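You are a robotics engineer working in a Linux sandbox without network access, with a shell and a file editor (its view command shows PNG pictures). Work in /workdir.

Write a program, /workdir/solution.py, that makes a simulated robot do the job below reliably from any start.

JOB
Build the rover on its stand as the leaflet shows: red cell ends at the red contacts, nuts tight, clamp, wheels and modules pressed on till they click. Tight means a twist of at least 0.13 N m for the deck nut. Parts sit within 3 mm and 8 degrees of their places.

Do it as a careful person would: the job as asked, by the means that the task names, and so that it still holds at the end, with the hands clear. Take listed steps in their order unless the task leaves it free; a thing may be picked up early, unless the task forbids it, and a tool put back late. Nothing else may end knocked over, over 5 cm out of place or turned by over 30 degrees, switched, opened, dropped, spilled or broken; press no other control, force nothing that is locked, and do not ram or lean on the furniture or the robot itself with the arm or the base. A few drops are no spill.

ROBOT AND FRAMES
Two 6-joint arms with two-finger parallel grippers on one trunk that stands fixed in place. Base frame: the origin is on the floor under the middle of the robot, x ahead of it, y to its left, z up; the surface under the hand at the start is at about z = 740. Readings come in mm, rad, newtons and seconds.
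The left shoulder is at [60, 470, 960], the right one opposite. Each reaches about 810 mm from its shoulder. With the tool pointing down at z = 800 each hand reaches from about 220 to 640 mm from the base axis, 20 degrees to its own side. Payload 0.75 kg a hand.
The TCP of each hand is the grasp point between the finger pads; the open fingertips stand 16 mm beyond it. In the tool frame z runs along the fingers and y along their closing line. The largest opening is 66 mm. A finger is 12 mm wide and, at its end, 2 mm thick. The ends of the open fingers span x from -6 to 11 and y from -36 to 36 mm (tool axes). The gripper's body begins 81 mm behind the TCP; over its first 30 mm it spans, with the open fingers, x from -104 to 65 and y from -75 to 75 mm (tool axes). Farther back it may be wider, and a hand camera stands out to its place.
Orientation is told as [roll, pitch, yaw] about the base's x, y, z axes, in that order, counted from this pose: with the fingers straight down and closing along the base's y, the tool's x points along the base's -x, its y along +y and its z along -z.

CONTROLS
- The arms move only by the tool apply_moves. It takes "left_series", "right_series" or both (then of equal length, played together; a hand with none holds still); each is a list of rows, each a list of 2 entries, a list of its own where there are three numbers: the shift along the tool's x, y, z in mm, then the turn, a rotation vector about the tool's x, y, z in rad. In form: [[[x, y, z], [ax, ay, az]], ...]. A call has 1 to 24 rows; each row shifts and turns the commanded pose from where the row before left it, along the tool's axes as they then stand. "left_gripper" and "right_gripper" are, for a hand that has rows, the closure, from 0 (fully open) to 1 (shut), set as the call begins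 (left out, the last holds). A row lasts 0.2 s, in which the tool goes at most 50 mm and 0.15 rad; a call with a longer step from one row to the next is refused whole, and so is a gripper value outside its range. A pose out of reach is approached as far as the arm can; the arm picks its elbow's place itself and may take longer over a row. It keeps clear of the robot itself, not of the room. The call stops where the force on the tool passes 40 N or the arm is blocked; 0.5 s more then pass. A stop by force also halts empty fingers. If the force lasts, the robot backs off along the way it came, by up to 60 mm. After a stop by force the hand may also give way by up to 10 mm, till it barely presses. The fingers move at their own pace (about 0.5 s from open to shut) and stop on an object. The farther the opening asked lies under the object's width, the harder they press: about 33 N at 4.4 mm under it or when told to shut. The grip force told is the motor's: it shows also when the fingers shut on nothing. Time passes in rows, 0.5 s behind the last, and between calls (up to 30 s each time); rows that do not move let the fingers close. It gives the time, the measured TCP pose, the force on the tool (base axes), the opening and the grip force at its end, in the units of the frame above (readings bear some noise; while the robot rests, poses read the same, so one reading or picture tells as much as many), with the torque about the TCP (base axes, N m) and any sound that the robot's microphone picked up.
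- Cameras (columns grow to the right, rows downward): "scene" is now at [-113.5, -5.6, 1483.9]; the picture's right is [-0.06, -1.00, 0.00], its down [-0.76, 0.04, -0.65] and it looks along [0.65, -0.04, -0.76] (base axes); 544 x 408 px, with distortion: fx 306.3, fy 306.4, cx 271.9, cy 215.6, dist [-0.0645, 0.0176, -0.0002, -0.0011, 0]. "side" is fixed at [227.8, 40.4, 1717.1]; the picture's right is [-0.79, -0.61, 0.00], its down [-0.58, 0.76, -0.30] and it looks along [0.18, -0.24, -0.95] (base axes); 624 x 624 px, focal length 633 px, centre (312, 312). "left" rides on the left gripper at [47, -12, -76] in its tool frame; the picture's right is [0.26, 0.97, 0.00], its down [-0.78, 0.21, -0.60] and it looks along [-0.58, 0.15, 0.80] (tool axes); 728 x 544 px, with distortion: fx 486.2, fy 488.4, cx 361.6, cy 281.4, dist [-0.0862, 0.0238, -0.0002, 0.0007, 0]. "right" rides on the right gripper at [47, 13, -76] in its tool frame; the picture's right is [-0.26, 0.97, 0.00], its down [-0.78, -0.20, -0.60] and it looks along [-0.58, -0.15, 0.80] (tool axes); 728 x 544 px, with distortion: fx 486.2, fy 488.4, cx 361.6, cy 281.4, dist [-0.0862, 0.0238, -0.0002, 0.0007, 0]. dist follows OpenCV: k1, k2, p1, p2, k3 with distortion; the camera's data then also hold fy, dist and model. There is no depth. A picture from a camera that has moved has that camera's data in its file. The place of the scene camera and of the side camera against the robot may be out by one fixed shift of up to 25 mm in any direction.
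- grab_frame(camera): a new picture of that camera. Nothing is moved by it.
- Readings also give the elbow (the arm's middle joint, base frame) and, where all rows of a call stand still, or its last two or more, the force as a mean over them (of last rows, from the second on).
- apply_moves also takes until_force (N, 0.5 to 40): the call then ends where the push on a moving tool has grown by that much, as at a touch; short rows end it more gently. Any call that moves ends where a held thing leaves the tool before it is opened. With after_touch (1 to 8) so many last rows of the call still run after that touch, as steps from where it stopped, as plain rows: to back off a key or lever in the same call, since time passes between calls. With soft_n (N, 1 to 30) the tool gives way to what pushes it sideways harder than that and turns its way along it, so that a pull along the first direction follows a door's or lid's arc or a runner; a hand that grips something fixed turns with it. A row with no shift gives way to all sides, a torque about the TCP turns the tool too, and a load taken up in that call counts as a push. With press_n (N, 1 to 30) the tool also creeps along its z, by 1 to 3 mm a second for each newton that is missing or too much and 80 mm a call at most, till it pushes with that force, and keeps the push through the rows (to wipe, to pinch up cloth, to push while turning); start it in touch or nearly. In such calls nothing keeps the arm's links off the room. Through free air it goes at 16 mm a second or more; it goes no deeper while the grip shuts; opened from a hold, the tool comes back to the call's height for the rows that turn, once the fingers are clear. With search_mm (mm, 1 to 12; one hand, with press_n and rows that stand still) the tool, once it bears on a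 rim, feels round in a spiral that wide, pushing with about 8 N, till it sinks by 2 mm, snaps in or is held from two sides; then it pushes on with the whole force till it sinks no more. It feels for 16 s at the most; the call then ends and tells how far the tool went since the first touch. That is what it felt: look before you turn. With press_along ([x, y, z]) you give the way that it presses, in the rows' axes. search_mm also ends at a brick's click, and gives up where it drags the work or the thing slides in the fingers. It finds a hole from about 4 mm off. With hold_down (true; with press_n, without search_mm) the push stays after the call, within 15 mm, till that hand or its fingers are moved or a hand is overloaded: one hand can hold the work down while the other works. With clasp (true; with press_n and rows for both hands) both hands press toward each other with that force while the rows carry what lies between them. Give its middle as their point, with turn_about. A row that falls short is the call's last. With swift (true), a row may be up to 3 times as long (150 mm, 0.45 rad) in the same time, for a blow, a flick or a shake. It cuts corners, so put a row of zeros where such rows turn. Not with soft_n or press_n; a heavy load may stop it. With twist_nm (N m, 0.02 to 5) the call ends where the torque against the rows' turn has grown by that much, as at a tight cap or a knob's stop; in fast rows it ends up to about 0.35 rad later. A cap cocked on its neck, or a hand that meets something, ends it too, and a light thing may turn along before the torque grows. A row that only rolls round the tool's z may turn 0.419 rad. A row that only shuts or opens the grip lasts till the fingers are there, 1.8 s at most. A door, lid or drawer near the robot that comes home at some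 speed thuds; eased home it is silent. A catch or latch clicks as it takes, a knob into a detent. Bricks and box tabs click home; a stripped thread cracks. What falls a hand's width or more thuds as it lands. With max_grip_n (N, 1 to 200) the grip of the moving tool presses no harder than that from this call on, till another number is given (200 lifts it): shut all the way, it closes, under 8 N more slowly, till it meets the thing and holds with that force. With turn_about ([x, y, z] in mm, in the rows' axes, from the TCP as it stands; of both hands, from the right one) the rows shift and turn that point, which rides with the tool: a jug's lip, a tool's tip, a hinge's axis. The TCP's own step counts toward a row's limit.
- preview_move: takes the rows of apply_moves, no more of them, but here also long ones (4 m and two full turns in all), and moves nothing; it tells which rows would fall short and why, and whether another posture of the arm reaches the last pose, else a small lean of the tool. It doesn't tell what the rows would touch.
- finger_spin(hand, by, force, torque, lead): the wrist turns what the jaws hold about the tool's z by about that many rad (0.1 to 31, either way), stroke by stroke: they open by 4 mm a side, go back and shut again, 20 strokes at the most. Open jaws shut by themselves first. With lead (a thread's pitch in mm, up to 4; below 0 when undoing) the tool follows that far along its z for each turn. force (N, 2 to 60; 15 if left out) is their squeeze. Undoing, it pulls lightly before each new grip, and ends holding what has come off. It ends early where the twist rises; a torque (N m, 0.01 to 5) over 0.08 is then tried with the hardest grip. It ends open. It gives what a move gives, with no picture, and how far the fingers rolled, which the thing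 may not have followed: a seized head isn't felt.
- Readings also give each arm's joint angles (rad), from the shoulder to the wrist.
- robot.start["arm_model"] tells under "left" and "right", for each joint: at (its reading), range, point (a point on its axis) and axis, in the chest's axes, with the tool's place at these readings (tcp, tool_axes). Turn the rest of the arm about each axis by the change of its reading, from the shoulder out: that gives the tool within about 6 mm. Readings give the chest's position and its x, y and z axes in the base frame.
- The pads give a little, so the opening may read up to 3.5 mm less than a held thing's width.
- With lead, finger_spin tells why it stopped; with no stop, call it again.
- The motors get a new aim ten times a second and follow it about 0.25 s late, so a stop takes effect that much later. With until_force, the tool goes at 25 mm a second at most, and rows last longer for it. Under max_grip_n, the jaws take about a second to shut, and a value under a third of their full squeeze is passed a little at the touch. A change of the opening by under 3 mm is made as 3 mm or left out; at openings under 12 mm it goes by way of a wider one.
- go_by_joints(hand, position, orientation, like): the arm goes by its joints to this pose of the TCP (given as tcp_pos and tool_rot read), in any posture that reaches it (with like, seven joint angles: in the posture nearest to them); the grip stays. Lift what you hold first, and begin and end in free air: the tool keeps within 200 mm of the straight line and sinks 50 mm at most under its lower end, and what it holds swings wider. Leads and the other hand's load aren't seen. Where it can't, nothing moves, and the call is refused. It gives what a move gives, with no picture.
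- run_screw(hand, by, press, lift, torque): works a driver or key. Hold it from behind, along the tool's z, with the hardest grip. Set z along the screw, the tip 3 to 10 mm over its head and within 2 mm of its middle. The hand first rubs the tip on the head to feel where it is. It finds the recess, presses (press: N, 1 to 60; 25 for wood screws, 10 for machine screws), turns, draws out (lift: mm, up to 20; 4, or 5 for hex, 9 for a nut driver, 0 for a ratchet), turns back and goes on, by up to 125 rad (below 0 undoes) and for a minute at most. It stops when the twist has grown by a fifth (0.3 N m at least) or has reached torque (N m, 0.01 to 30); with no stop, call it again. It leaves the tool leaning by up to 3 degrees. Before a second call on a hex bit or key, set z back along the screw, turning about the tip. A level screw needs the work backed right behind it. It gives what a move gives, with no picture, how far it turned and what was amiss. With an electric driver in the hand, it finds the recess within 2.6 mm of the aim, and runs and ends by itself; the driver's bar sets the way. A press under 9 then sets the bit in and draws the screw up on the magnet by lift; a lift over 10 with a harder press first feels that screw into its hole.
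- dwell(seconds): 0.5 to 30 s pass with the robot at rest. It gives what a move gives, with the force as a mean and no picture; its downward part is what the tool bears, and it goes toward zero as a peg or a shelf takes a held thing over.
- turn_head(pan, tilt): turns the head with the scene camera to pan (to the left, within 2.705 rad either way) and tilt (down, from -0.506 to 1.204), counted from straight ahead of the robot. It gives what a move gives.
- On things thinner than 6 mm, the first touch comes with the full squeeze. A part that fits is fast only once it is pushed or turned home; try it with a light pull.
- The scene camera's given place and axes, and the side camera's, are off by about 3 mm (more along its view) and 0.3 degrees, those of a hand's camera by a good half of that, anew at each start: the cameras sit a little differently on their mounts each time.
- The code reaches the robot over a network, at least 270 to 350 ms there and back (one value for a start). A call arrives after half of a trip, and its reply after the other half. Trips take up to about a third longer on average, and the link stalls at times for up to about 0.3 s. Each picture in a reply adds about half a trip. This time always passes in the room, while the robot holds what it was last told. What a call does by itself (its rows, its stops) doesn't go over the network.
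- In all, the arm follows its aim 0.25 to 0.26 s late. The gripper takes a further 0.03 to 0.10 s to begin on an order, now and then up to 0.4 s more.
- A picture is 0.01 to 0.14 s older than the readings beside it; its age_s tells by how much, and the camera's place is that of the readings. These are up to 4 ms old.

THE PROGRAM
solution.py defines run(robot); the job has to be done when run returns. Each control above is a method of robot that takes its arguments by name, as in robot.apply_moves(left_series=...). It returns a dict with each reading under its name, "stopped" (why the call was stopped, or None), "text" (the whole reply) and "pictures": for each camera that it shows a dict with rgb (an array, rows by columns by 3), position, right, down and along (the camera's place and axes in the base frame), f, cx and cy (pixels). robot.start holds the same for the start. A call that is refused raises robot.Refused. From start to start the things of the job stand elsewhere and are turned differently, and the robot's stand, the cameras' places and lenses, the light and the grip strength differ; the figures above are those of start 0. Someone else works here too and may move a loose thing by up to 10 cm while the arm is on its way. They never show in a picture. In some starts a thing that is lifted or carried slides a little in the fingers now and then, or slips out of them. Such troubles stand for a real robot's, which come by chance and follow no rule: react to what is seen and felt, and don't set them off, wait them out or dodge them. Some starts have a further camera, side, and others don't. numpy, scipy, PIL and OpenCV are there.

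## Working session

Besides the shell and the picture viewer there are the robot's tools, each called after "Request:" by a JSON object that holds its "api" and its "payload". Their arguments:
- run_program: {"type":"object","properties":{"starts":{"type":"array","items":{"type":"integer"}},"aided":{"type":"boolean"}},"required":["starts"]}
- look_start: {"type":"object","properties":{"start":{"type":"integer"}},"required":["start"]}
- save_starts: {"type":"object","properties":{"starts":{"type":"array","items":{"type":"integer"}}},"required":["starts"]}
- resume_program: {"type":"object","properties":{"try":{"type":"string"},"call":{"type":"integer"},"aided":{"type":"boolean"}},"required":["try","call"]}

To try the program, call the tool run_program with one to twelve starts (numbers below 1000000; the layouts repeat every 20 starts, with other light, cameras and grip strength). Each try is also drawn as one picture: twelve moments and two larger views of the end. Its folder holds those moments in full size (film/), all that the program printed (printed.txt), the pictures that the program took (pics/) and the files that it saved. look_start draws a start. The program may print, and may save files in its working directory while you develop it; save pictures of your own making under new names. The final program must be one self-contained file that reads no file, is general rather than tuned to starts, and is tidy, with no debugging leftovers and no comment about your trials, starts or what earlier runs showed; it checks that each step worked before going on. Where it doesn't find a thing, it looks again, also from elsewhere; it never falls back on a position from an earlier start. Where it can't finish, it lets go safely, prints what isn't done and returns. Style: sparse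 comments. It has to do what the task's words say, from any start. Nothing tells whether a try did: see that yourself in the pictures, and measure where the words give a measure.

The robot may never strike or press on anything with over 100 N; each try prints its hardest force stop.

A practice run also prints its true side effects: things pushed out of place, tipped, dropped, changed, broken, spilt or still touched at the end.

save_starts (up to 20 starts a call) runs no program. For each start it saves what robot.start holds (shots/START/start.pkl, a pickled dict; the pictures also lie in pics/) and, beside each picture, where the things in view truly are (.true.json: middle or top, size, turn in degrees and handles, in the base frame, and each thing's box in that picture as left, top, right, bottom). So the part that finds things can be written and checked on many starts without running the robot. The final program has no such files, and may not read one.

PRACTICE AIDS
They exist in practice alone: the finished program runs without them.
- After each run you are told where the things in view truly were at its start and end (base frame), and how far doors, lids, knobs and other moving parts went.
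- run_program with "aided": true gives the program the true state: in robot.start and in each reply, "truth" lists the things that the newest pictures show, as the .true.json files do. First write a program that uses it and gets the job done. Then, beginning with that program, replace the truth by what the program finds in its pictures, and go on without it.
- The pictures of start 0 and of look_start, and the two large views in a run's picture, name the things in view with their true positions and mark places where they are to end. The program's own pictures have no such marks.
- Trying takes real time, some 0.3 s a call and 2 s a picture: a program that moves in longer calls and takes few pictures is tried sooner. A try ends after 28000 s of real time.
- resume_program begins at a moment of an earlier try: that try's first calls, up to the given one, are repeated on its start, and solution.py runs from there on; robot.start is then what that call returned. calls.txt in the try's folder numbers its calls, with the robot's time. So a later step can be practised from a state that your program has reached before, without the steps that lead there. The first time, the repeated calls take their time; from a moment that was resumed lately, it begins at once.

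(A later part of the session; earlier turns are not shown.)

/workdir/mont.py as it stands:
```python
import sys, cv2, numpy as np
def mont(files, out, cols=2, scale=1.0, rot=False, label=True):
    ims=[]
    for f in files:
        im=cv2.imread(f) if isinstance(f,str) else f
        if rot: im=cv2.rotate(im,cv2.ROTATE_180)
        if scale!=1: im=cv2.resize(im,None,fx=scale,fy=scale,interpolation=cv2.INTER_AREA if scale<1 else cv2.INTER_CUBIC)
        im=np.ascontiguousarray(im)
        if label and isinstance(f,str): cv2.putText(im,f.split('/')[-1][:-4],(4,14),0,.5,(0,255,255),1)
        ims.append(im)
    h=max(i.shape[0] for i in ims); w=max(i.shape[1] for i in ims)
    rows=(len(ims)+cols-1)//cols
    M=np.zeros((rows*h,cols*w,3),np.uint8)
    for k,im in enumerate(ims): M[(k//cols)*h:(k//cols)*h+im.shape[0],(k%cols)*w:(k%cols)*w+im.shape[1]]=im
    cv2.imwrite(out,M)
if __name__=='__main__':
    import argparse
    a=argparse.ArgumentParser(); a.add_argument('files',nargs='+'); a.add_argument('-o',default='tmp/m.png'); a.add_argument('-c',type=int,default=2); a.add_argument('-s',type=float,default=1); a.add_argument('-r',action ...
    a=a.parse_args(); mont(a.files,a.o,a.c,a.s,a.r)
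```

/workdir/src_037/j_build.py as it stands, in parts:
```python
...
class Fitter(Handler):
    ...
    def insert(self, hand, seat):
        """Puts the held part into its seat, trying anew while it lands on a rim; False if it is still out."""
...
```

```bash
cd /workdir && cat src/i_work.py
```

```text
# ---------------------------------------------------------------- handling parts

feel_load_fits = []  # DEV
THREAD, LEAD, TIGHT = 5., .8 / 2 / PI, .13
RESTS = (-28.5, 275., 8.), (*HOLDER, 16.)


class Moved(Trouble):
    """A part is not where it was taken to be."""


class Seat:
    """A part's place on its host (None: the chassis).

    The part comes in against `way`. Its `tip` may first touch `entry` mm before its place, and it is past all rims
    `inside` mm before it. It is pushed with up to `push` N, at a `slant` that keeps the rover from tipping. The
    `mark` is what it goes onto, as seen from the place. A nut stands `proud` by the thread still to be run down.
    """

    def __init__(self, kind, T, entry, tip, push, host=None, mark=None, way=EZ, slant=0 * EZ, inside=None):
        self.kind, self.T, self.entry, self.tip, self.push = kind, T, entry, tip, push
        self.host, self.mark, self.way, self.slant = host, mark, way, slant
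        self.clicks, self.inside = push > 20, inside or max(entry - 2.5, .8)
        self.empty()

    def empty(self):
        self.part, self.done = None, False
        self.proud, self.idle = THREAD * (self.kind is NUT), [0.]


class Handler(Bench):
    """Takes parts up and lays them down."""

    def __init__(self, rig):
        super().__init__(rig)
        self.shunned = []

    def steer(self, hand, tool, point=(0, 0, 10), way=EZ, levers=(15, 15), free=True, force=0 * EZ):
        """One small move toward a tool pose; errors along a way count less. A hand that gives way along it is free."""
        R = hand.base[:3, :3]
        along = np.outer(way @ R, way @ R)
        across = np.eye(3) - along
        weights = block_diag(across + .4 * along, levers[0] * across + levers[1] * along)
        hand.arm.nudge(hand.joints(tool), point, weights,
                       lambda shift: free or R @ shift @ way > 1 and norm(force) < 3, force @ R)

    def glide(self, hand, tool, pace=12., free=True):
        """A straight move at an easy pace."""
        here, before = hand.tool(), hand.arm.q
        parts = np.linspace(0, 1, 2 + int(norm(tool[:3, 3] - here[:3, 3]) / 15))[1:]
        hand.arm.slide([hand.joints(blend(here, tool, f)) for f in parts], pace)
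        if free:
            hand.arm.learn(before, True)

    def opening(self, part, tool, width):
        """A wide opening that still clears the things around."""
        relief = self.relief(part)
        for gap in (16, 12, 9, 7):
            if crowding(relief, tool[None], width, min(width + gap + 1, WIDEST))[0] < 0:
                return min(width + gap, WIDEST)
        return width + 5

    def back_off(self, hand, distance=45.):
        here = hand.tool()
        for lean in (0, .5, 1):
            tool = shifted(here, unit(-here[:3, 2] + lean * EZ) * distance)
            if strain(hand, tool[None])[0] < np.inf:
                return self.glide(hand, tool, 15., False)
        self.glide(hand, here @ pose([0, 0, -15]), free=False)

    def lose(self, part, views=()):
        """Forgets where a part is and looks for it."""
        self.parts.remove(part)
        self.search_near(part.kind, part.T[:3, 3], views)
        raise Moved(f'the {part.kind.name} was not where it should be')

    def approach(self, hand, part, G, width):
        """Brings the hand near a grasp, with two looks on the way. It opens to at least a width."""
        planned = part.T
        self.use(hand)
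        if hand.arm.width < WIDEST - 3:
            hand.arm.open_to(WIDEST, 1)
        for back in (min(part.kind.girth / 4, 14) + 65, 32):
            tool = part.T @ G @ pose([0, 0, -back])
            if back > 40:
                self.go(hand, tool if strain(hand, tool[None])[0] < np.inf else part.T @ G @ pose([0, 0, -40]))
            else:
                if crowding(self.relief(part), tool[None], WIDEST, WIDEST, 1)[0] > -2:
                    hand.arm.open_to(width, 1)
                self.glide(hand, tool, 20.)
            view = self.look(hand)
            if part.seat or part is self.chassis:
                continue
            if not self.review(part, view):
                self.shunned.append(part.T @ G)
                self.back_off(hand)
                self.lose(part, [view])
            distance, turn = part.kind.off(part.T, planned)
            if distance > 6 or turn > .15:
                self.back_off(hand, 25)
                raise Moved(f'the {part.kind.name} lay otherwise')

    def seize(self, hand, part, g, twist=0.):
        """Shuts the fingers on a part. One that lies askew to them by a twist is squared as they close."""
        grasps, arm = grasps_of(part.kind), hand.arm
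        G = inv(part.T) @ spun(part.T @ grasps.poses[g], twist, apply(part.T, grasps.middle[g]))
        width, least = grasps.width[g], gape(grasps.width[g], twist)
        self.approach(hand, part, G, max(least, width + 16))
        tool = part.T @ G
        if crowding(self.relief(part), tool[None], width, width + 4)[0] > 1.5:
            self.shunned.append(tool)
            raise Moved(f'no room round the {part.kind.name}')
        arm.open_to(self.opening(part, tool, least - 5), 1)
        self.glide(hand, tool @ pose([0, 0, -13]))
        for back in (8, 3.5, 0, 0, 0):
            if back or norm(change(hand.tool(), tool)[:3]) > .9:
                self.steer(hand, tool @ pose([0, 0, -back]), way=tool[:3, 2])
        note('at grasp', change(hand.tool(), tool), arm.force)
        arm.open_to(0, 4, max_grip_n=200)
        note('width', arm.width, width)
        if not width - 5 < arm.width < width + 2:
            arm.open_to(max(arm.width, width) + 10)
            self.back_off(hand)
            self.shunned.append(tool)
            if part.seat or part is self.chassis:
                raise Moved(f'the {part.kind.name} was not caught')
            self.lose(part)

    def take_up(self, hand, part, g, twist=0.):
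        """Grips a part and notes how it sits in the hand, squared and centred by the fingers."""
        self.seize(hand, part, g, twist)
        middle, closing, width = part.kind.pinches[grasps_of(part.kind).pinch[g]]
        grip = inv(hand.tool()) @ part.T
        R, centre = grip[:3, :3], apply(grip, middle)
        across = EY - R[:, 2] * R[1, 2] if part.kind.round or part.kind is DECK else R @ closing * np.sign(R[1] @ closing)
        R = swing(across, EY) @ R
        hand.load, hand.pinch = part, (centre * [1, 0, 1], width)
        hand.grip = hand.first_grip = pose(centre * [1, 0, 1] - R @ middle, R)

    def pick(self, part, move):
        hand, part.T = move.hand, move.start
        self.take_up(hand, part, move.grasp, move.twist)
        P = apply(part.T, part.kind.shape.points)
        self.glide(hand, shifted(hand.tool(), EZ * max(25, (self.relief().under(P, 3) - P[:, 2]).max() + 10)), 8., False)

    def feel_load(self, hand, view):
        """Finds in a view how the held part sits; it may have slid down between the fingers."""
        part, tool, width = hand.load, hand.tool(), hand.arm.width
        if width < hand.pinch[1] - 6:
            raise Stopped(f'the {part.kind.name} has left the fingers')
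        gap = view.project(apply(tool, list(itertools.product((-6, 14), around(0, width / 2), (-6, 20)))))
        cv2.fillConvexPoly(view.free, cv2.convexHull(gap.astype(np.int32)), 1)
        others = self.finder.fixed + self.bodies(part) + [(jaws(round(width)), tool)]
        A = adjoint(inv(hand.first_grip) @ pose(hand.pinch[0]))
        aside = .9 if len(hand.meetings) < 6 else .45
        tight, loose = spread([.6, aside, .6], [.006, .015, .006]), spread([3, aside, 3], [.012, .12, .012])
        T = tool @ hand.first_grip
        slides = [-d * EZ for d in (0, 5, 10, 15)] + [d * T[:3, 1] for d in (-9, -6, -3, 3, 6, 9) if part.kind is CLAMP]
        firm, *slid = (Fit(part.kind.shape, shifted(T, slide), A @ cov @ A.T, [view], others, worth=60)
                       for slide, cov in [(0 * EZ, tight)] + [(slide, loose) for slide in slides])
        feel_load_fits[:] = [firm, *slid]  # DEV
        slid = max(slid, key=lambda fit: fit.share - 4 / (fit.count + 1))
        note('load', firm.count, '%.2f %.2f' % (firm.share, slid.share), *[np.linalg.solve(A, change(tool @ hand.first_grip, f.T)) * [1, 1, 1, 1e3, 1e3, 1e3] for f in (firm, slid)])
        if slid.share - 4 / (slid.count + 1) > max(1.2 * firm.share + .04, .2):
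            firm, hand.first_grip = slid, inv(tool) @ slid.T
        elif firm.count > 50 and firm.share > .35:
            hand.recentre(apply(inv(tool) @ firm.T @ inv(hand.first_grip), hand.pinch[0])[1])
        hand.grip = inv(hand.tool()) @ firm.T

    def release(self, hand):
        part = hand.load
        part.T, part.views, hand.load = hand.held, [], None
        hand.arm.ease(wait=3, width=self.opening(part, hand.tool(), hand.pinch[1] - 2))
        self.back_off(hand, 40 + part.kind.girth / 4)
        hand.arm.open_to(WIDEST, 1)

    def set_down(self, hand, T):
        """Lays the held part down, to take it anew."""
        part = hand.load
        self.go(hand, shifted(T, 28 * EZ) @ inv(hand.grip), 35.)
        self.feel_load(hand, self.look(hand))
        tool = T @ inv(hand.grip)
        self.glide(hand, shifted(tool, 8 * EZ))
        for height in (4, 1, -1.5):
            self.steer(hand, shifted(tool, height * EZ), free=height > 2)
        hand.arm.ease()
        self.release(hand)
        view = self.look(hand)
        if not self.review(part, view):
            self.lose(part, [view])

    def put_back(self, hand):
        """Lays the held part where it came from or, if that is awkward or off the mat, on a free spot."""
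        part, width, relief = hand.load, hand.pinch[1], self.relief()
        turns = [rz(yaw) @ part.kind.levelled(part.T)[:3, :3] for yaw in np.arange(12) * PI / 6]
        places = [part.T] + [T for spot in parking_spots(relief, part.kind, [hand.shoulder])
                             for T in laid(relief, part.kind, spot, turns)]
        tools = np.array(places) @ inv(hand.grip)
        cost = np.minimum(strain(hand, tools), 50) + np.minimum(strain(hand, pose(28 * EZ) @ tools), 50)
        cost += 3 * np.maximum(crowding(relief, tools, width, width + 5), 0)
        on_mat = relief.under(apply(part.T, part.kind.shape.hull)).min() > -1
        cost[0] -= 6 if on_mat or part.kind in (DECK, WHEEL, CELL) else -6
        self.set_down(hand, places[cost.argmin()])

    def plan(self, part, goal, lift=30 * EZ, without=None):
        return plan_carry(self.hands, self.relief(part, without), part.kind, part.T, goal, lift, self.shunned)

    def park(self, part):
        """Lays a part that is in the way on a free spot of the mat."""
        relief, kind = self.relief(), part.kind
        turns = [rz(yaw) @ kind.levelled(part.T)[:3, :3] for yaw in (0, .8, -.8, 1.6)]
        for spot in parking_spots(relief, kind, [part.T[:3, 3]]):
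            for T in laid(relief, kind, spot, turns)[:1]:
                if move := self.plan(part, T):
                    self.pick(part, move)
                    return self.set_down(move.hand, move.end)
        raise Trouble(f'the {kind.name} is in the way')

    def hold_in_place(self, part, way, hands=None):
        """The hand and the grasp that are best to push a part along a way."""
        grasps = grasps_of(part.kind)
        options = [(hand, *grasps.costs(hand, part.T, self.relief(part), way)) for hand in hands or self.hands]
        hand, costs, poses = min(options, key=lambda o: (o[1] + grasps.cost + grasps.weak).min())
        g = (costs + grasps.cost + grasps.weak).argmin()
        if costs[g] + grasps.weak[g] == np.inf:
            raise Trouble(f'no grasp reaches the {part.kind.name}')
        part.T = poses[g]
        return hand, g

    def haul(self, distance):
        """Pulls the station part of a distance nearer, by the foot of one of the chassis's front studs.

        An arm is strong only along its own reach, so it pulls on a slant. The other arm then makes up for that.
        """
        aside, force, off = -self.active.drift()[1, 3], 0., np.zeros(3)
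        way = np.array([-1, .5 if aside < 4 else -.5, 0])
        length = min(distance, max(distance / 2 + abs(aside), 20))
        hand, g = self.hold_in_place(self.chassis, length * way, [self.hands[int(way[1] < 0)]])
        self.seize(hand, self.chassis, g)
        arm, start = hand.arm, hand.tool()
        with suppress(Stopped):
            while -off[0] < length - 2 and force < 45 and norm(arm.force) < 35 and arm.lag < .1 and arm.width > 1.5:
                self.steer(hand, shifted(start, off + 4 * way), way=-unit(way), free=False, force=-force * EX)
                before, off = off, (hand.tool() - start)[:3, 3] * [1, 1, 0]
                force += np.clip(3.5 - (off - before) @ unit(way), -1, 2.5 if norm(arm.force) < 28 else 1)
                note('  haul', force, (hand.tool() - start)[:3, 3], change(start, hand.tool())[3:], arm.force, arm.width, (arm.command - arm.order_for(arm.q)) * 1e3, arm.torque)
            arm.ease()
        self.leave_station([hand], off)

    def push_back(self):
        """Slides the station toward where it stood; each hand takes one of the mat's emptied rests."""
        goals, widths = [], []
        for hand in self.hands:
            self.find_station(hand)
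        for hand, (x, y, width) in zip(self.hands, RESTS):
            tools = np.array([pose([x, y, 1.8], rz(s * PI / 2) @ DOWN) @ pose([-PAD_X, 0, -16]) for s in BOTH])
            tool, self.active = tools[strain(hand, tools).argmin()], hand
            self.go(hand, shifted(tool, 50 * EZ))
            self.look(hand)
            hand.arm.open_to(width + 18, 1)
            self.glide(hand, shifted(tool, 14 * EZ))
            for height in (7, 2.5, 0):
                self.steer(hand, shifted(tool, height * EZ))
            hand.arm.open_to(0, 4, max_grip_n=200)
            goals.append(apply(hand.drift(), hand.tool()[:3, 3]))
            widths.append(hand.arm.width)

        def lacks():
            return np.array([goal - hand.tool()[:3, 3] for hand, goal in zip(self.hands, goals)]) * [1, 1, 0]
        first, last, forces = lacks(), lacks(), np.full(2, 5.)
        with suppress(Stopped):
            while lacks()[:, 0].max() > 12 and forces.max() < 36:
                if any(abs(hand.arm.width - width) > 2.5 for hand, width in zip(self.hands, widths)):
                    break
                k = lacks()[:, 0].argmax()
                hand, lack = self.hands[k], lacks()[k]
                forces[k] += np.clip(1.5 - .5 * (last[k, 0] - lack[0]), -1, 1.5)
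                last[k] = lack
                lift = np.clip(3 + 2 * (goals[k][2] - hand.tool()[2, 3]), -6, 3)
                hand.arm.ease((forces[k] * unit(lack + 10 * EX) + lift * EZ) @ hand.base[:3, :3])
                note('  push', k, forces, lacks()[:, :2].ravel(), '%.1f' % hand.tool()[2, 3], hand.arm.force, '%.3f %.1f' % (hand.arm.lag, hand.arm.width))
        for hand in self.hands:
            hand.arm.ease()
        self.leave_station(self.hands, (first - lacks()).mean(0))

    def leave_station(self, hands, moved):
        """Takes hands off the station that they have moved, and finds it anew."""
        for hand in self.hands:
            hand.base = shifted(hand.base, -moved)
            hand.unsettle(8.)
        for hand in hands:
            hand.arm.open_to(hand.arm.width + 12)
            self.back_off(hand, 55)
        for hand in sorted(self.hands, key=lambda hand: hand is not self.active):
            self.find_station(hand)
        self.finder.table = hand.drift()
        note('hauled', *[change(ORIGIN, h.drift()) for h in self.hands])
```

```bash
cd /workdir && cat > tmp/v9.py <<'E'
import sys, glob, json, cv2, numpy as np, os
sys.path.insert(0,'.')
from mont import mont
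run=sys.argv[1]; ims=[]
for s in sys.argv[2:]:
    fs=sorted(glob.glob(f'runs/{run}_start{s}/pics/*.png'),key=lambda f:int(os.path.basename(f).split('_')[0]))
    best=None
    for f in fs[-22:]:
        im=cv2.imread(f); h=cv2.cvtColor(im,cv2.COLOR_BGR2HSV)
        pur=((h[...,0]>122)&(h[...,0]<145)&(h[...,1]>110)&(h[...,2]>50))
        red=(((h[...,0]<6)|(h[...,0]>172))&(h[...,1]>120)&(h[...,2]>70))
        sc=min(pur.sum(),red.sum()*1.3)
        if best is None or sc>.6*best[0]: best=(max(sc,best[0] if best else 0),f,im)
    im=best[2]; cv2.putText(im,s+' '+os.path.basename(best[1]),(4,24),0,.8,(0,255,255),2); ims.append(im)
mont(ims,'tmp/m.png',3,.62)
E
python3 tmp/v9.py 038 600 602 603 605 606 607 609 610
```

```text
(no output)
```

View /workdir/tmp/m.png

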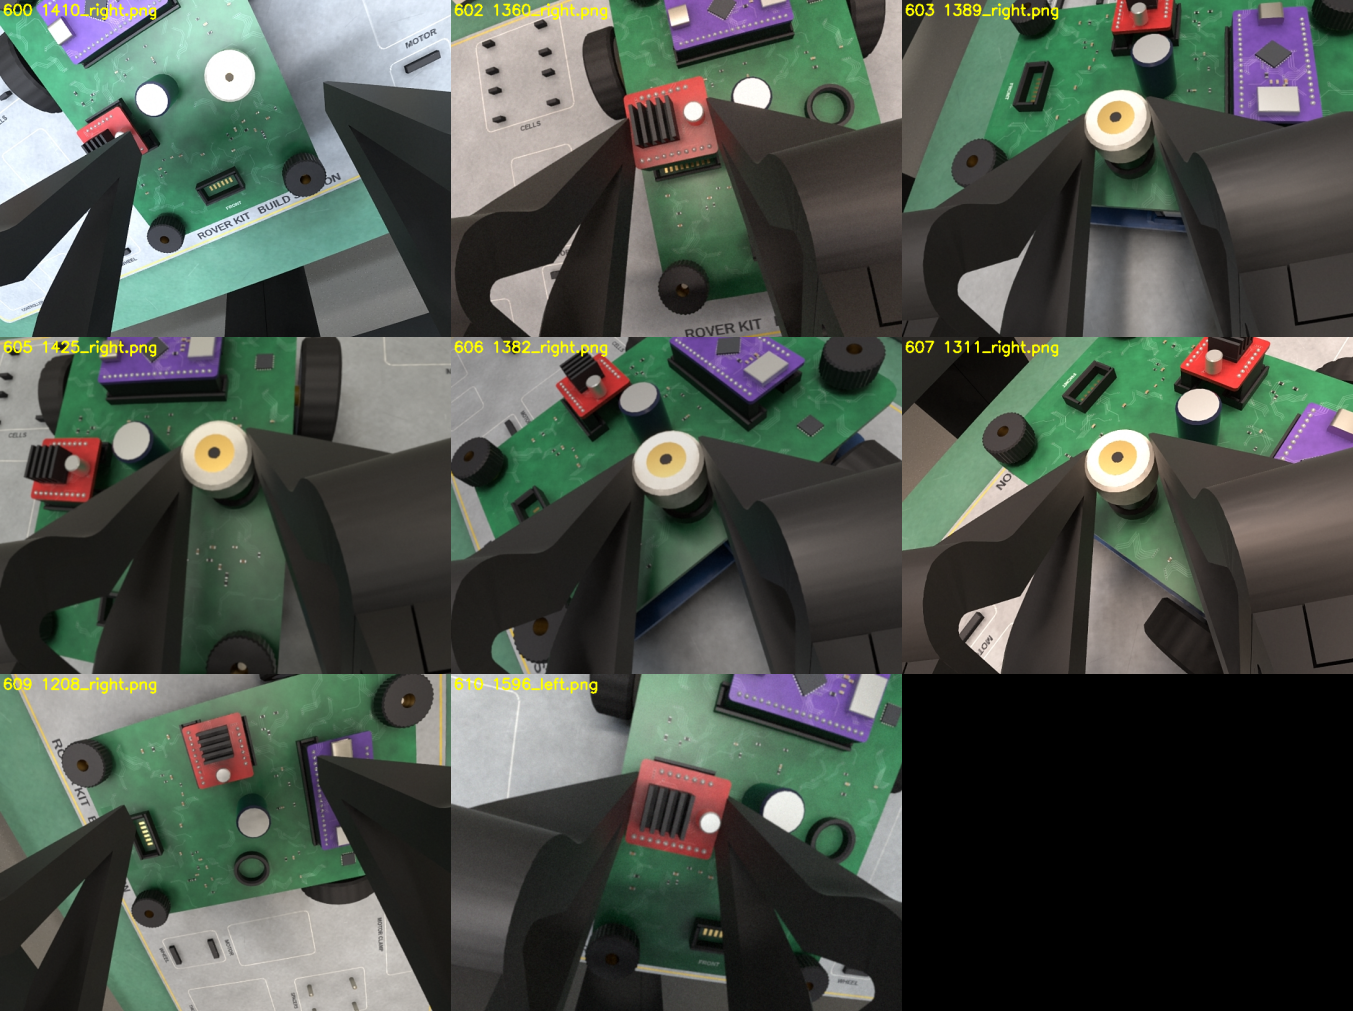

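```bash
cd /workdir; cat src/d_arm.py
```

```text
# ---------------------------------------------------------------- arms

UPPER_ARM, CRANK = np.hypot(60, 300), np.arctan2(60, 300)
FOREARM, HAND, WIDEST = 300., 199.7, 66.
LOW = np.array([-2.4, -1.5, .2, -2.6, .22, -2.95])
HIGH = np.array([2.4, 1.215, 2.6, 2.6, 2.15, 2.95])
STIFFNESS = np.array([250., 280., 220., 65., 75., 65.])
SAG = np.array([0, .0026, .0023, .005, .005, 0])
IDLE_PLAY = np.array([.0025, .001, .0005, .003, .004, .004])
SHIFT_NOISE, TURN_NOISE = .3, .0025
LEVER = np.array([550., 550., 350., 200., 200., 60.])
STILL = [[0., 0., 0.], [0., 0., 0.]]


class Arm:
    """One arm in terms of its own readings.

    Friction lets each joint rest anywhere in a band around its command. The middle and the width of that band
    are learnt while the arm moves, and commands are led ahead by them.
    """

    def __init__(self, rig, side):
        self.rig, self.side, self.name = rig, side, 'left' if side > 0 else 'right'
        self.shoulder = np.array([60., 470. * side, 960.])
        self.signs = np.array([-side, 1, 1, -side, 1, -side])
        self.band = np.repeat([0., 1.], 6)
        self.doubt = np.diag(np.repeat([.003, .2], 6)) ** 2
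        self.aim = self.q = self.width = self.torque = self.force = None
        self.lost, self.lean, self.played = True, None, 0

    def links(self, q):
        """Tool pose, and a point and the axis of each joint."""
        waist = rz(q[0])
        fore = waist @ ry(q[1] + q[2])
        rolled = fore @ rz(q[3])
        R = rolled @ ry(q[4]) @ rz(q[5])
        elbow = self.shoulder + waist @ ry(q[1] + CRANK)[:, 2] * UPPER_ARM
        wrist = elbow + fore[:, 2] * FOREARM
        return (pose(wrist + R[:, 2] * HAND, R), np.array([self.shoulder] * 2 + [elbow] + [wrist] * 3),
                np.array([EZ, waist[:, 1], waist[:, 1], fore[:, 2], rolled[:, 1], R[:, 2]]))

    def tool(self, q):
        return self.links(q)[0]

    def jacobian(self, q, point=None):
        T, points, axes = self.links(q)
        return np.c_[np.cross(axes, (T[:3, 3] if point is None else point) - points), axes].T

    def weight_torque(self, q):
        T, points, axes = self.links(q)
        middles = np.array([points[1:3].mean(0), points[2:4].mean(0), T[:3, 3] - 110 * T[:3, 2]])
        carried = np.array([[0, 0, 0], [1, 1, 1], [0, 1, 1], [0, 0, 1], [0, 0, 1], [0, 0, 0]]) * [7.8, 5.9, 8.8]
        return np.einsum('jm,jmi,ji->j', carried, np.cross(middles - points[:, None], -EZ), axes) / 1000

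    def joints(self, T):
        """Joint angles for tool poses, and how far the wrist then is from the shoulder."""
        w = T[..., :3, 3] - T[..., :3, 2] * HAND - self.shoulder
        far = norm(w)
        bend = np.arccos(np.clip((far ** 2 - UPPER_ARM ** 2 - FOREARM ** 2) / (2 * UPPER_ARM * FOREARM), -1, 1))
        q1 = np.arctan2(w[..., 1], w[..., 0])
        q2 = np.arctan2(norm(w[..., :2]), w[..., 2]) - CRANK - np.arctan2(
            FOREARM * np.sin(bend), UPPER_ARM + FOREARM * np.cos(bend))
        pitch = q2 + bend + CRANK
        out, across = np.stack([np.cos(q1), np.sin(q1), 0 * q1], -1), np.stack([-np.sin(q1), np.cos(q1), 0 * q1], -1)
        c, s = np.cos(pitch)[..., None], np.sin(pitch)[..., None]
        M = np.stack([out * c - EZ * s, across, out * s + EZ * c], -2) @ T[..., :3, :3]
        return np.stack([q1, q2, bend + CRANK, np.arctan2(M[..., 1, 2], M[..., 0, 2]),
                         np.arccos(np.clip(M[..., 2, 2], -1, 1)), np.arctan2(M[..., 2, 1], -M[..., 2, 0])], -1), far

    def read(self, reply):
        def get(key):
            return np.array(reply[self.name + '_' + key], float)
        q = get('joint angles')[[0, 1, 3, 4, 5, 6]] * self.signs
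        T, J = self.tool(q), self.jacobian(q)
        told = Rotation.from_euler('xyz', get('tool_rot')).as_matrix() @ DOWN
        miss = np.r_[get('tcp_pos') - T[:3, 3], rotvec(told @ T[:3, :3].T)]
        trust = J.T / np.repeat([.1, .0007], 3) ** 2
        self.q = q + np.linalg.solve(trust @ J + np.eye(6) / .0006 ** 2, trust @ miss)
        self.force, self.width = get('force'), float(get('gripper_width'))
        self.torque = J.T @ np.r_[self.force / 1000, get('moment')]

    def play(self, q, band=None):
        """How far the joints sag from their commands, and the half widths of their bands."""
        band = self.band if band is None else band
        load = self.weight_torque(q)
        return load * SAG + band[..., :6], (np.abs(load) * .0021 + IDLE_PLAY) * band[..., 6:]

    def order_for(self, q, way=0):
        """The command that brings the joints to q when they move in the given ways (0: keeps them there)."""
        sag, half = self.play(q)
        return q - sag + way * half

    def scatter(self, shift, turn):
        """Covariance of the joints for a scatter of the tool's pose."""
        back = np.linalg.inv(self.jacobian(self.q))
        return back @ spread(shift, turn) @ back.T

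    def learn(self, before, turned):
        sag, half = self.play(self.q)
        moved, off = self.q - before, self.q - self.command - sag
        travel = np.abs(moved) @ LEVER
        self.doubt[:6, :6] += np.diag(IDLE_PLAY + half / 3) ** 2 * min(.06 + travel / 400, .4) ** 2
        self.doubt[:6, :6] += self.scatter(.05, TURN_NOISE * 1.3 * turned)
        self.doubt[6:, 6:] += np.eye(6) * (.01 + min(travel / 4000, .05)) ** 2
        slid = (np.abs(moved) > .0016) & (moved * off < .3 * half * np.abs(moved))
        way = np.where(slid, np.sign(moved), -np.sign(off))
        used = slid | (np.abs(off) > half)
        H = np.c_[np.eye(6), np.diag(-way * half / self.band[6:])][used]
        noise = (self.scatter(SHIFT_NOISE, 0) + np.eye(6) * .0006 ** 2)[used][:, used]
        gain = self.doubt @ H.T @ np.linalg.inv(H @ self.doubt @ H.T + noise)
        self.band += gain @ (off + way * half)[used]
        self.doubt -= gain @ H @ self.doubt
        self.band[6:] = np.clip(self.band[6:], .4, 1.8)

    @property
    def command(self):
        return self.joints(self.aim)[0]

    @property
    def lag(self):
        return np.abs(self.command - self.order_for(self.q)).max()

    @property
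    def astray(self):
        return self.lost or self.lag > .06

    def resume(self):
        """Sets the command anew, as it drifts from the sum of the rows; in free air only."""
        self.band[:6], self.doubt = 0, block_diag(spread(.003, .003), self.doubt[6:, 6:])
        order = self.order_for(self.q)
        self.aim, self.lost, self.played = self.tool(order), False, 0
        self.rig.call('go_by_joints', hand=self.name, position=self.aim[:3, 3].tolist(),
                      orientation=Rotation.from_matrix(self.aim[:3, :3] @ DOWN).as_euler('xyz').tolist(),
                      like=np.insert(order * self.signs, 2, 0).tolist())

    def rows(self, orders, pace):
        """Rows of apply_moves that lead through the given commands, each with the pose commanded at its end."""
        rows, aim, q = [], self.aim, self.command
        for goal in orders:
            goal = np.clip(goal, LOW - .06, HIGH + [.1, .004, .1, .1, .04, .08])
            whole, count = change(aim, self.tool(goal)), 1
            straight = norm(whole[3:]) < 1e-5 and norm(whole[:3]) < 40
            while True:
                poses = [aim @ step(whole * f) if straight else self.tool(q + (goal - q) * f)
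                         for f in np.linspace(0, 1, count + 1)]
                steps = np.array([change(a, b) for a, b in zip(poses, poses[1:])])
                over = max(norm(steps[:, :3]).max() / pace, norm(steps[:, 3:]).max() / .145)
                if over <= 1:
                    break
                count = max(count + 1, int(count * over))
            for T in poses[1:]:
                d = change(aim, T)
                d = np.r_[d[:3].round(1), d[3:].round(3) * (not straight)]
                aim = aim @ step(d)
                rows.append(([d[:3].tolist(), d[3:].tolist()], aim))
            q = goal
        return rows

    def play_rows(self, rows, wait=0, width=None, **options):
        """Plays rows; first, the fingers may be given so many rows to take up a width."""
        self.played += len(rows)
        rows, self.lean = [(STILL, self.aim)] * wait + rows, None
        if width is not None:
            options[self.name + '_gripper'] = float(np.clip(1 - width / WIDEST, 0, 1))
        for first in range(0, len(rows), 24):
            series, aims = zip(*rows[first:first + 24])
            reply = self.rig.call('apply_moves', **{self.name + '_series': list(series)}, **options)
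            self.aim = aims[-1]
            if reply['stopped']:
                self.aim, self.lost = self.tool(self.q), True
                raise Stopped(reply['stopped'])

    def send(self, orders, pace=40., **options):
        self.play_rows(self.rows(orders, pace), **options)

    def slide(self, path, pace=40., **options):
        """Moves the joints along a path, making up for their friction."""
        before = [self.q, *path]
        orders = [self.order_for(b, np.clip((b - a) * 250, -1, 1)) for a, b in zip(before, path)]
        self.send(orders, pace, **options)

    def nudge(self, q, point, weights, free, force):
        """Makes a small move to q. The weights (base axes) tell which errors count at a point of the tool.

        Aims scatter, and more so when they turn. So commands are tried on the friction model first.
        With a force, the command then leans on so that the point pushes with it. The model learns from the move
        if free(shift of the point) tells that nothing was touched.
        """
        rng, before = np.random.default_rng(0), self.q
        J, wanted = self.jacobian(before, apply(self.tool(before), point)), q - before
        sag, half = self.play(before, rng.multivariate_normal(self.band, self.doubt, 24))
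        kept = self.aim if self.lean is None else self.tool(self.command - self.lean)
        led = self.tool(self.order_for(before + wanted, np.clip(wanted * 400, -1, 1)))
        options = []
        for turned, aim in enumerate((shifted(kept, J[:3] @ wanted), led)):
            order = self.joints(aim)[0]
            back = np.linalg.inv(self.jacobian(order))
            noise = rng.normal(size=(24, 6)) * np.repeat([SHIFT_NOISE, TURN_NOISE * 1.4 * turned], 3)
            rest, d = order + sag + (noise - noise.mean(0)) @ back.T, np.zeros(3)
            for width in (2.5, 1.2, .5, .2):
                tries = d + rng.normal(size=(200, 3)) * width * np.linspace(0, 1, 200)[:, None] ** .3
                middle = rest + (tries @ back[:, :3].T)[:, None]
                miss = (np.clip(before, middle - half, middle + half) - before - wanted) @ (weights @ J).T
                cost = (miss ** 2).sum(2).mean(1) + .002 * (tries ** 2).sum(1)
                d = tries[cost.argmin()]
            options.append((cost.min() + .06 * turned, turned, shifted(aim, d)))
        _, turned, aim = min(options, key=lambda o: o[0])
        lean = J[:3].T @ force / 1000 / STIFFNESS
        self.send([self.joints(aim)[0] + lean], 2.5)
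        self.lean = lean if lean.any() else None
        if free(J[:3] @ (self.q - before)):
            self.learn(before, turned)

    def ease(self, force=0 * EZ, **options):
        """Stops pushing, but for a force."""
        self.send([self.order_for(self.q) + self.jacobian(self.q)[:3].T @ force / 1000 / STIFFNESS], 4., **options)

    def open_to(self, width, wait=3, **options):
        self.play_rows([], wait, width, **options)


class Rig:
    """The robot, with the latest readings of both arms and the catches heard to take (1) or to let go (-1)."""

    def __init__(self, robot):
        self.robot, self.catches = robot, []
        self.arms = Arm(self, 1), Arm(self, -1)
        for arm in self.arms:
            arm.read(robot.start)

    def ask(self, control, **arguments):
        try:
            reply = getattr(self.robot, control)(**arguments)
        except self.robot.Refused as why:
            raise Trouble(f'{control} was refused: {why}')
        heard = reply['text'].lower().partition('heard:')[2].partition('\n')[0]
        self.catches += [-1 if sound == 'pop' else 1 for sound in re.findall('snap|click|pop', heard)]
        return reply

    def call(self, control, **arguments):
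        reply = self.ask(control, **arguments)
        for arm in self.arms:
            arm.read(reply)
        return reply

    def picture(self, camera):
        return self.ask('grab_frame', camera=camera)['pictures'][camera]
```

```bash
cd /workdir && cat src/g_plan.py
```

```text
# ---------------------------------------------------------------- planning

PAD_X = 3.3
FINGER = np.array([[-81, -20, 20, 16, 36], [-60, -26, 33, 6, 29], [-45, -22, 27, 4.5, 24], [0, -7.5, 13.7, 0, 7.8],
                   [16, -2.4, 9, 0, 2]])
PALM = [((-21, 21), (-76, 76), (-112, -79)), ((-36, 32), (-36, 36), (-150, -104)), ((45, 65), (-23, 23), (-92, -73)),
        ((-114, -62), (-23, 23), (-143, -102)), ((-32, 32), (-32, 32), (-235, -150))]
DEPTHS = {6: 0., 10: .1, 13: .6, 15: 1.6}
HEADROOM = np.array([0, 1.2, 3, 4, 6, 12])
REGRASP, STRIDE = 4., PI / 28
Move = namedtuple('Move', 'hand grasp twist start end final')


def spaced(low, high, pitch):
    return np.linspace(low, high, int(np.ceil((high - low) / pitch)) + 1)


@lru_cache(maxsize=None)
def gripper(inner, outer):
    """Points on the gripper while it opens from one width to another, and the relief layer that each is tried on."""
    rows = []
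    for z in (16, 13, 10, 6, 2, -2, -7, -12, -20, -28, -36, -45, -53, -60, -70, -80):
        x0, x1, y0, y1 = (np.interp(z, FINGER[:, 0], column) for column in FINGER.T[1:])
        rows += [(x, side * y, z, 1 if z > -15 else 3) for x in spaced(x0, x1, 3.2 if z > -15 else 11)
                 for y in (y0 + inner / 2, y1 + outer / 2) for side in BOTH]
    for spans in PALM:
        P = np.array(list(itertools.product(*[spaced(*s, 22) for s in spans])))
        rows += [(*p, 4) for p in P[((P == P.min(0)) | (P == P.max(0))).sum(1) > 1]]
    rows = np.array(rows, np.float32)
    return rows[:, :3], rows[:, 3].astype(int)


@lru_cache(maxsize=None)
def jaws(width):
    """The ends of the two fingers, as stacks of boxes."""
    solids = []
    for z, side in itertools.product(range(-42, 16, 4), BOTH):
        x0, x1, y0, y1 = (np.interp(z, FINGER[:, 0], column) for column in FINGER.T[1:])
        solids += box((x0, x1), (side * (y0 + width / 2), side * (y1 + width / 2)), around(z, 2), BLACK)
    return Shape(solids)


def carried(tools, P):
    return P @ tools[:, :3, :3].transpose(0, 2, 1).astype(np.float32) + tools[:, None, :3, 3].astype(np.float32)


def crowding(relief, tools, inner, outer, roomy=0):
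    """How deep the gripper, with its margins, dips into things at each tool pose; negative where it is clear."""
    P, layer = gripper(round(inner), round(outer))
    dips = [np.zeros(0)]
    for first in range(0, len(tools), 500):
        X = carried(tools[first:first + 500], P)
        dips.append((relief.under(X, layer + roomy) + HEADROOM[layer + roomy] - X[..., 2]).max(1))
    return np.concatenate(dips)


def strain(hand, tools, spare=.03):
    """How awkward tool poses are for an arm; infinite out of its reach."""
    q, far = hand.arm.joints(inv(hand.base) @ tools)
    q = q - hand.bend(hand.arm.q)
    margin = np.minimum(q - LOW, HIGH - q)
    bent = q[:, 2] - CRANK
    cost = 9.4 * np.maximum(.95 - bent, 0) ** 2 + 110 * np.maximum(.62 - bent, 0) ** 2
    cost += .6 * (np.maximum(1 - margin / .25, 0) ** 2).sum(1)
    return np.where((margin.min(1) > spare) & (bent > .36 + 3 * spare) & (far > 250), cost, np.inf)


def sight(hand, tools):
    """The line from the camera to the fingertips."""
    return tools[..., :3, :3] @ unit(10 * EZ - hand.mount[:3, 3])


def gape(width, twist):
    """The least opening for a part that lies askew to the fingers by a twist."""
    return min(width + 5 + (5 + 44 * abs(twist) if twist else 0), WIDEST)


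class Grasps:
    """All the ways to hold a kind of part: tool poses in its frame."""

    def __init__(self, kind):
        scene, rows = Scene([(kind.shape, np.eye(4))]), []
        for n, (middle, closing, width) in enumerate(kind.pinches):
            tried = [(swing(EY, closing) @ rz(flip) @ ry(a), depth)
                     for flip in (0, PI) for a in np.arange(36) * PI / 18 for depth in DEPTHS]
            poses = np.array([pose(middle - R @ [PAD_X, 0, depth], R) for R, depth in tried])
            P, layer = gripper(round(width + 2), round(width + 6))
            gaps = [scene.distance(X, 5.) - 1.5 * (layer - 1) - .3 for X in carried(poses, P).astype(float)]
            rows += [(T, n, width, DEPTHS[depth]) for T, gap, (_, depth) in zip(poses, gaps, tried) if gap.min() > 0]
        self.poses, self.pinch, self.width, self.cost = (np.array(c) for c in zip(*rows))
        self.kind, self.middle = kind, np.array([kind.pinches[n][0] for n in self.pinch], float)
        self.weak = np.where(self.pinch < kind.firm, 0, np.inf)

    def costs(self, hand, T, relief=None, lift=30 * EZ, twist=0.):
        """The cost of each grasp on a part at T, and the like pose of the part that it is least for.

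        Without a relief the part is taken to lie in the open. With a twist the fingers turn it as they close.
        """
        alike = self.kind.alike(T)
        a, g = np.nonzero(alike[:, 2, :3] @ self.poses[:, :3, 2].T < -.42)
        pivots = alike[a, :3, 3] + np.einsum('nij,nj->ni', alike[a, :3, :3], self.middle[g])
        tools = spun(alike[a] @ self.poses[g], twist, pivots)
        cost = strain(hand, tools)
        for part in (.3, .6, 1) if twist else ():
            swept = carried(spun(alike[a], twist * part, pivots), self.kind.shape.points[::6])
            cost[(relief.under(swept, 2) > swept[..., 2] + 1.5).any(1)] = np.inf
        keep = cost < np.inf
        a, g, tools, cost = a[keep], g[keep], tools[keep], cost[keep]
        raised = tools.copy()
        raised[:, :3, 3] += lift
        cost = np.maximum(cost, .6 * strain(hand, raised)) + .5 * np.arccos(-tools[:, 2, 2].clip(-1, 1)) ** 2
        cost += np.arccos(-sight(hand, tools)[:, 2].clip(-1, 1)) ** 2 + 1.5 * tools[:, 2, 1] ** 2
        for width in np.unique(self.width[g]):
            k = np.flatnonzero((self.width[g] == width) & (cost < np.inf))
            if relief is None:
                P, layer = gripper(round(width), round(width + 6))
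                rim = np.union1d(ConvexHull(P).vertices, np.flatnonzero(P[:, 2] == 16))
                low = (tools[k, 2, :3] @ P[rim].T + tools[k, 2, 3:] - HEADROOM[layer[rim]]).min(1)
                cost[k[low < apply(T, self.kind.shape.hull)[:, 2].min()]] = np.inf
            else:
                clear = crowding(relief, tools[k], width, gape(width, twist)) < 0
                cost[k[~clear]] = np.inf
                cost[k[clear]] += np.clip(crowding(relief, tools[k[clear]], width, width + 9, 1) / 4, 0, 1)
        table = np.full((len(alike), len(self.poses)), np.inf)
        table[a, g] = cost
        return table.min(0), alike[table.argmin(0)]


grasps_of = lru_cache(maxsize=None)(Grasps)


def parking_spots(relief, kind, handy_for, most=7):
    """Empty spots of the mat, well apart, that lie near all of some points."""
    P = np.array([(x, y, 0.) for x in np.arange(-121, 120, 8) for y in np.arange(-336, 337, 8)])
    ring = np.array([(r * np.cos(a), r * np.sin(a), 0) for r in spaced(0, min(kind.size, 30), 6)
                     for a in np.arange(24) * PI / 12])
    P = P[np.all([np.abs(relief.under(P[:, None] + ring, layer)).max(1) < .5 for layer in (0, 2)], 0)]
    cost = np.max([norm(P - point) for point in handy_for], 0)
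    cost += relief.under(P[:, None] + unit(ring) * (kind.size + 20), 3).mean(1) * 4
    spots = []
    while len(spots) < most and (cost < np.inf).any():
        spots.append(P[cost.argmin()])
        cost = np.where(norm(P - spots[-1]) < 50 + 12 * len(spots), np.inf, cost)
    return spots


def laid(relief, kind, spot, turns):
    """The poses, of some turns, in which a part lies on a spot of the mat with room all round it."""
    poses = [relief.dropped(kind.shape, pose(spot, R)) for R in turns]
    return [T for T in poses if max(np.abs(relief.under(apply(T, kind.shape.points), k)).max() for k in (0, 3)) < .5]


def plan_carry(hands, relief, kind, start, goal, lift, shunned=()):
    """The first move of the cheapest chain of grasps that takes a part to its goal.

    The clamp, being slender, may be taken askew where it can't be taken otherwise.
    """
    grasps = grasps_of(kind)

    def row(T, *more):
        costs, poses = zip(*[grasps.costs(hand, T, *more) for hand in hands])
        return np.concatenate(costs), np.concatenate(poses)
    own = np.tile(grasps.cost, len(hands))
    last, goals = row(goal, relief, lift)
    last += np.tile(grasps.weak, len(hands))
    twists = np.array([0, .25, -.25, .45, -.45, .65, -.65, .85, -.85] if kind is CLAMP else [0.])
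    first, starts = (np.array(c) for c in zip(*[row(start, relief, 30 * EZ, twist) for twist in twists]))
    first += (4 * (twists != 0) + 3 * np.abs(twists))[:, None]
    twists, starts, first = twists[first.argmin(0)], starts[first.argmin(0), np.arange(len(own))], first.min(0) + own
    turns = (starts @ np.tile(grasps.poses, (len(hands), 1, 1)))[:, :3, :3]
    for tool in shunned:
        first += 2 * np.exp(6 * ((turns * tool[:3, :3]).sum((1, 2)) - 3))
    if max(first.min(), last.min()) == np.inf:
        return None
    stops, fees = [], []
    if (first + last).min() > first.min() + last.min() + REGRASP + 1:
        spots = parking_spots(relief, kind, [hand.shoulder for hand in hands])
        for spot, (n, rest) in itertools.product(spots, enumerate(kind.rests)):
            yaws = np.arange(1 if kind.round and abs(rest[2]) > .99 else 18) * PI / 9
            stops += laid(relief, kind, spot, [rz(yaw) @ swing(rest, EZ) for yaw in yaws])
            fees += [REGRASP + .7 * n] * (len(stops) - len(fees))
    table, checked = np.array([row(T)[0] for T in stops]).reshape(len(stops), len(own)), {}
    while True:
        onward, stop_for, next_grasp = last, np.full(len(own), -1), None
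        for _ in range(3 * bool(stops)):
            next_grasp = (table + own + onward).argmin(1)
            through = table + ((table + own + onward).min(1) + fees)[:, None]
            stop_for = np.where(through.min(0) < last, through.argmin(0), -1)
            onward = np.minimum(through.min(0), last)
        k = (first + onward).argmin()
        if (first + onward)[k] == np.inf:
            return None
        chain = [stop_for[k]]
        while chain[-1] >= 0 and len(chain) < 4:
            chain.append(stop_for[next_grasp[chain[-1]]])
        fresh = [s for s in chain if s >= 0 and s not in checked]
        if not fresh:
            break
        for s in fresh:
            table[s], checked[s] = row(stops[s], relief)
    hand, g = divmod(k, len(grasps.poses))
    plan_carry.note = (first + onward)[k], len(chain) - 1  # DEV
    return Move(hands[hand], g, twists[k], starts[k], goals[k] if chain[0] < 0 else checked[chain[0]][k], chain[0] < 0)


def plan_stroke(hands, relief, centre):
    """The hand, and the tool poses about a nut's centre, of the best clockwise stroke."""
    options, count = [], round(2 * PI / STRIDE)
    for hand, tilt, side, dip in itertools.product(hands, np.arange(0, 1.15, .1), BOTH, (4.2, 2.3)):
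        R = ry(side * tilt) @ DOWN
        grip = pose((2.4 * np.sin(tilt) - dip) * EZ - R @ [PAD_X - side * min(11 * tilt, PAD_X), 0, 16], R)
        tools = np.array([pose(centre, rz(-a)) @ grip for a in np.arange(count) * STRIDE])
        cost = strain(hand, tools)
        cost[crowding(relief, tools, 22, 29) > 0] = np.inf
        q = hand.arm.joints(inv(hand.base) @ tools)[0]
        open_ = (cost < np.inf) & (np.abs(q - np.roll(q, 1, 0)).max(1) < .45)
        for first in np.flatnonzero(open_ & ~np.roll(open_, 1)):
            k = (first + np.arange(np.argmin(np.roll(open_, -first)))) % count
            if len(k) > 3:
                options.append((2.5 / (len(k) - 1) / STRIDE + 2 * tilt + .3 * cost[k].mean() - .1 * side - .3 * dip, hand,
                                pose(-centre) @ tools[k]))
    if not options:
        raise Trouble('no way to turn a nut')
    return min(options, key=lambda o: o[0])[1:]


LOOKS = np.array([rz(lean) @ ry(tilt) @ rz(roll - lean) @ DOWN for tilt in np.arange(5) * .22
                  for lean in np.arange(16 if tilt else 1) * PI / 8 for roll in np.arange(12) * PI / 6])


def plan_look(hands, relief, point, distance, along=-EZ):
    """The hand and the tool pose that show a point best from a distance."""
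    options = []
    for hand in hands:
        tools = np.tile(np.eye(4), (len(LOOKS), 1, 1))
        aim = apply(hand.mount, np.array([0, .07, 1]) * distance)
        tools[:, :3, :3], tools[:, :3, 3] = LOOKS, point - LOOKS @ aim
        cost = strain(hand, tools) + 5 * np.arccos((LOOKS @ hand.mount[:3, 2] @ unit(along)).clip(-1, 1)) ** 2
        cost += .15 * np.abs(hand.arm.joints(inv(hand.base) @ tools)[0] - hand.arm.q).max(1)
        k = np.flatnonzero(cost < np.inf)
        cost[k[crowding(relief, tools[k], WIDEST, WIDEST, 1) > -15]] = np.inf
        options.append((cost.min(), hand, tools[cost.argmin()]))
    cost, hand, tool = min(options, key=lambda o: o[0])
    if cost == np.inf:
        raise Trouble('no pose to look from')
    return hand, tool


def plan_route(hand, relief, goal):
    """Joint angles to pass on the way to a tool pose, clear of everything."""
    def raised(T, height):
        inward = unit((hand.shoulder - T[:3, 3]) * [1, 1, 0])
        tools = np.array([shifted(T, height * EZ + pull * inward) for pull in (0, .3 * height, .7 * height, height)])
        return [hand.joints(T) for T in tools[strain(hand, tools) < np.inf][:1]] if height else []

    def dip(path):
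        q = np.vstack([np.linspace(a, b, 2 + int(np.abs(b - a) @ LEVER / 18)) for a, b in zip(path, path[1:])])
        tools = np.array([hand.tool(k) for k in q])
        dips = np.array([crowding(relief, tools, hand.arm.width, hand.arm.width, roomy) for roomy in (0, 1)])
        if hand.load:
            X = carried(tools, apply(hand.grip, hand.load.kind.shape.points[::4]))
            dips = np.maximum(dips, [(relief.under(X, layer) - X[..., 2]).max(1) for layer in (0, 3)])
        from_ends = [norm(tools[:, :3, 3] - tools[k, :3, 3]) + 60 * norm(q - q[k]) for k in (0, -1)]
        allowed = np.max([np.maximum(dips[:, [k]] + 1.5 - .25 * d, -14) for k, d in zip((0, -1), from_ends)], 0)
        return (dips - allowed).max()
    here, end, tried = hand.tool(), hand.joints(goal), []
    for up, down in sorted(itertools.product((0, 35, 80, 150), repeat=2), key=sum):
        path = [*raised(here, up), *raised(goal, down), end]
        tried.append((dip([hand.arm.q, *path]), path))
        if tried[-1][0] < 0:
            return path
    for via in (hand.idle, (hand.idle + end) / 2):
        path = [*raised(here, 80), via, *raised(goal, 80), end]
        tried.append((dip([hand.arm.q, *path]), path))
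    depth, path = min(tried, key=lambda t: t[0])
    if depth > 10:
        raise Trouble('no clear way for the arm')
    return path
```

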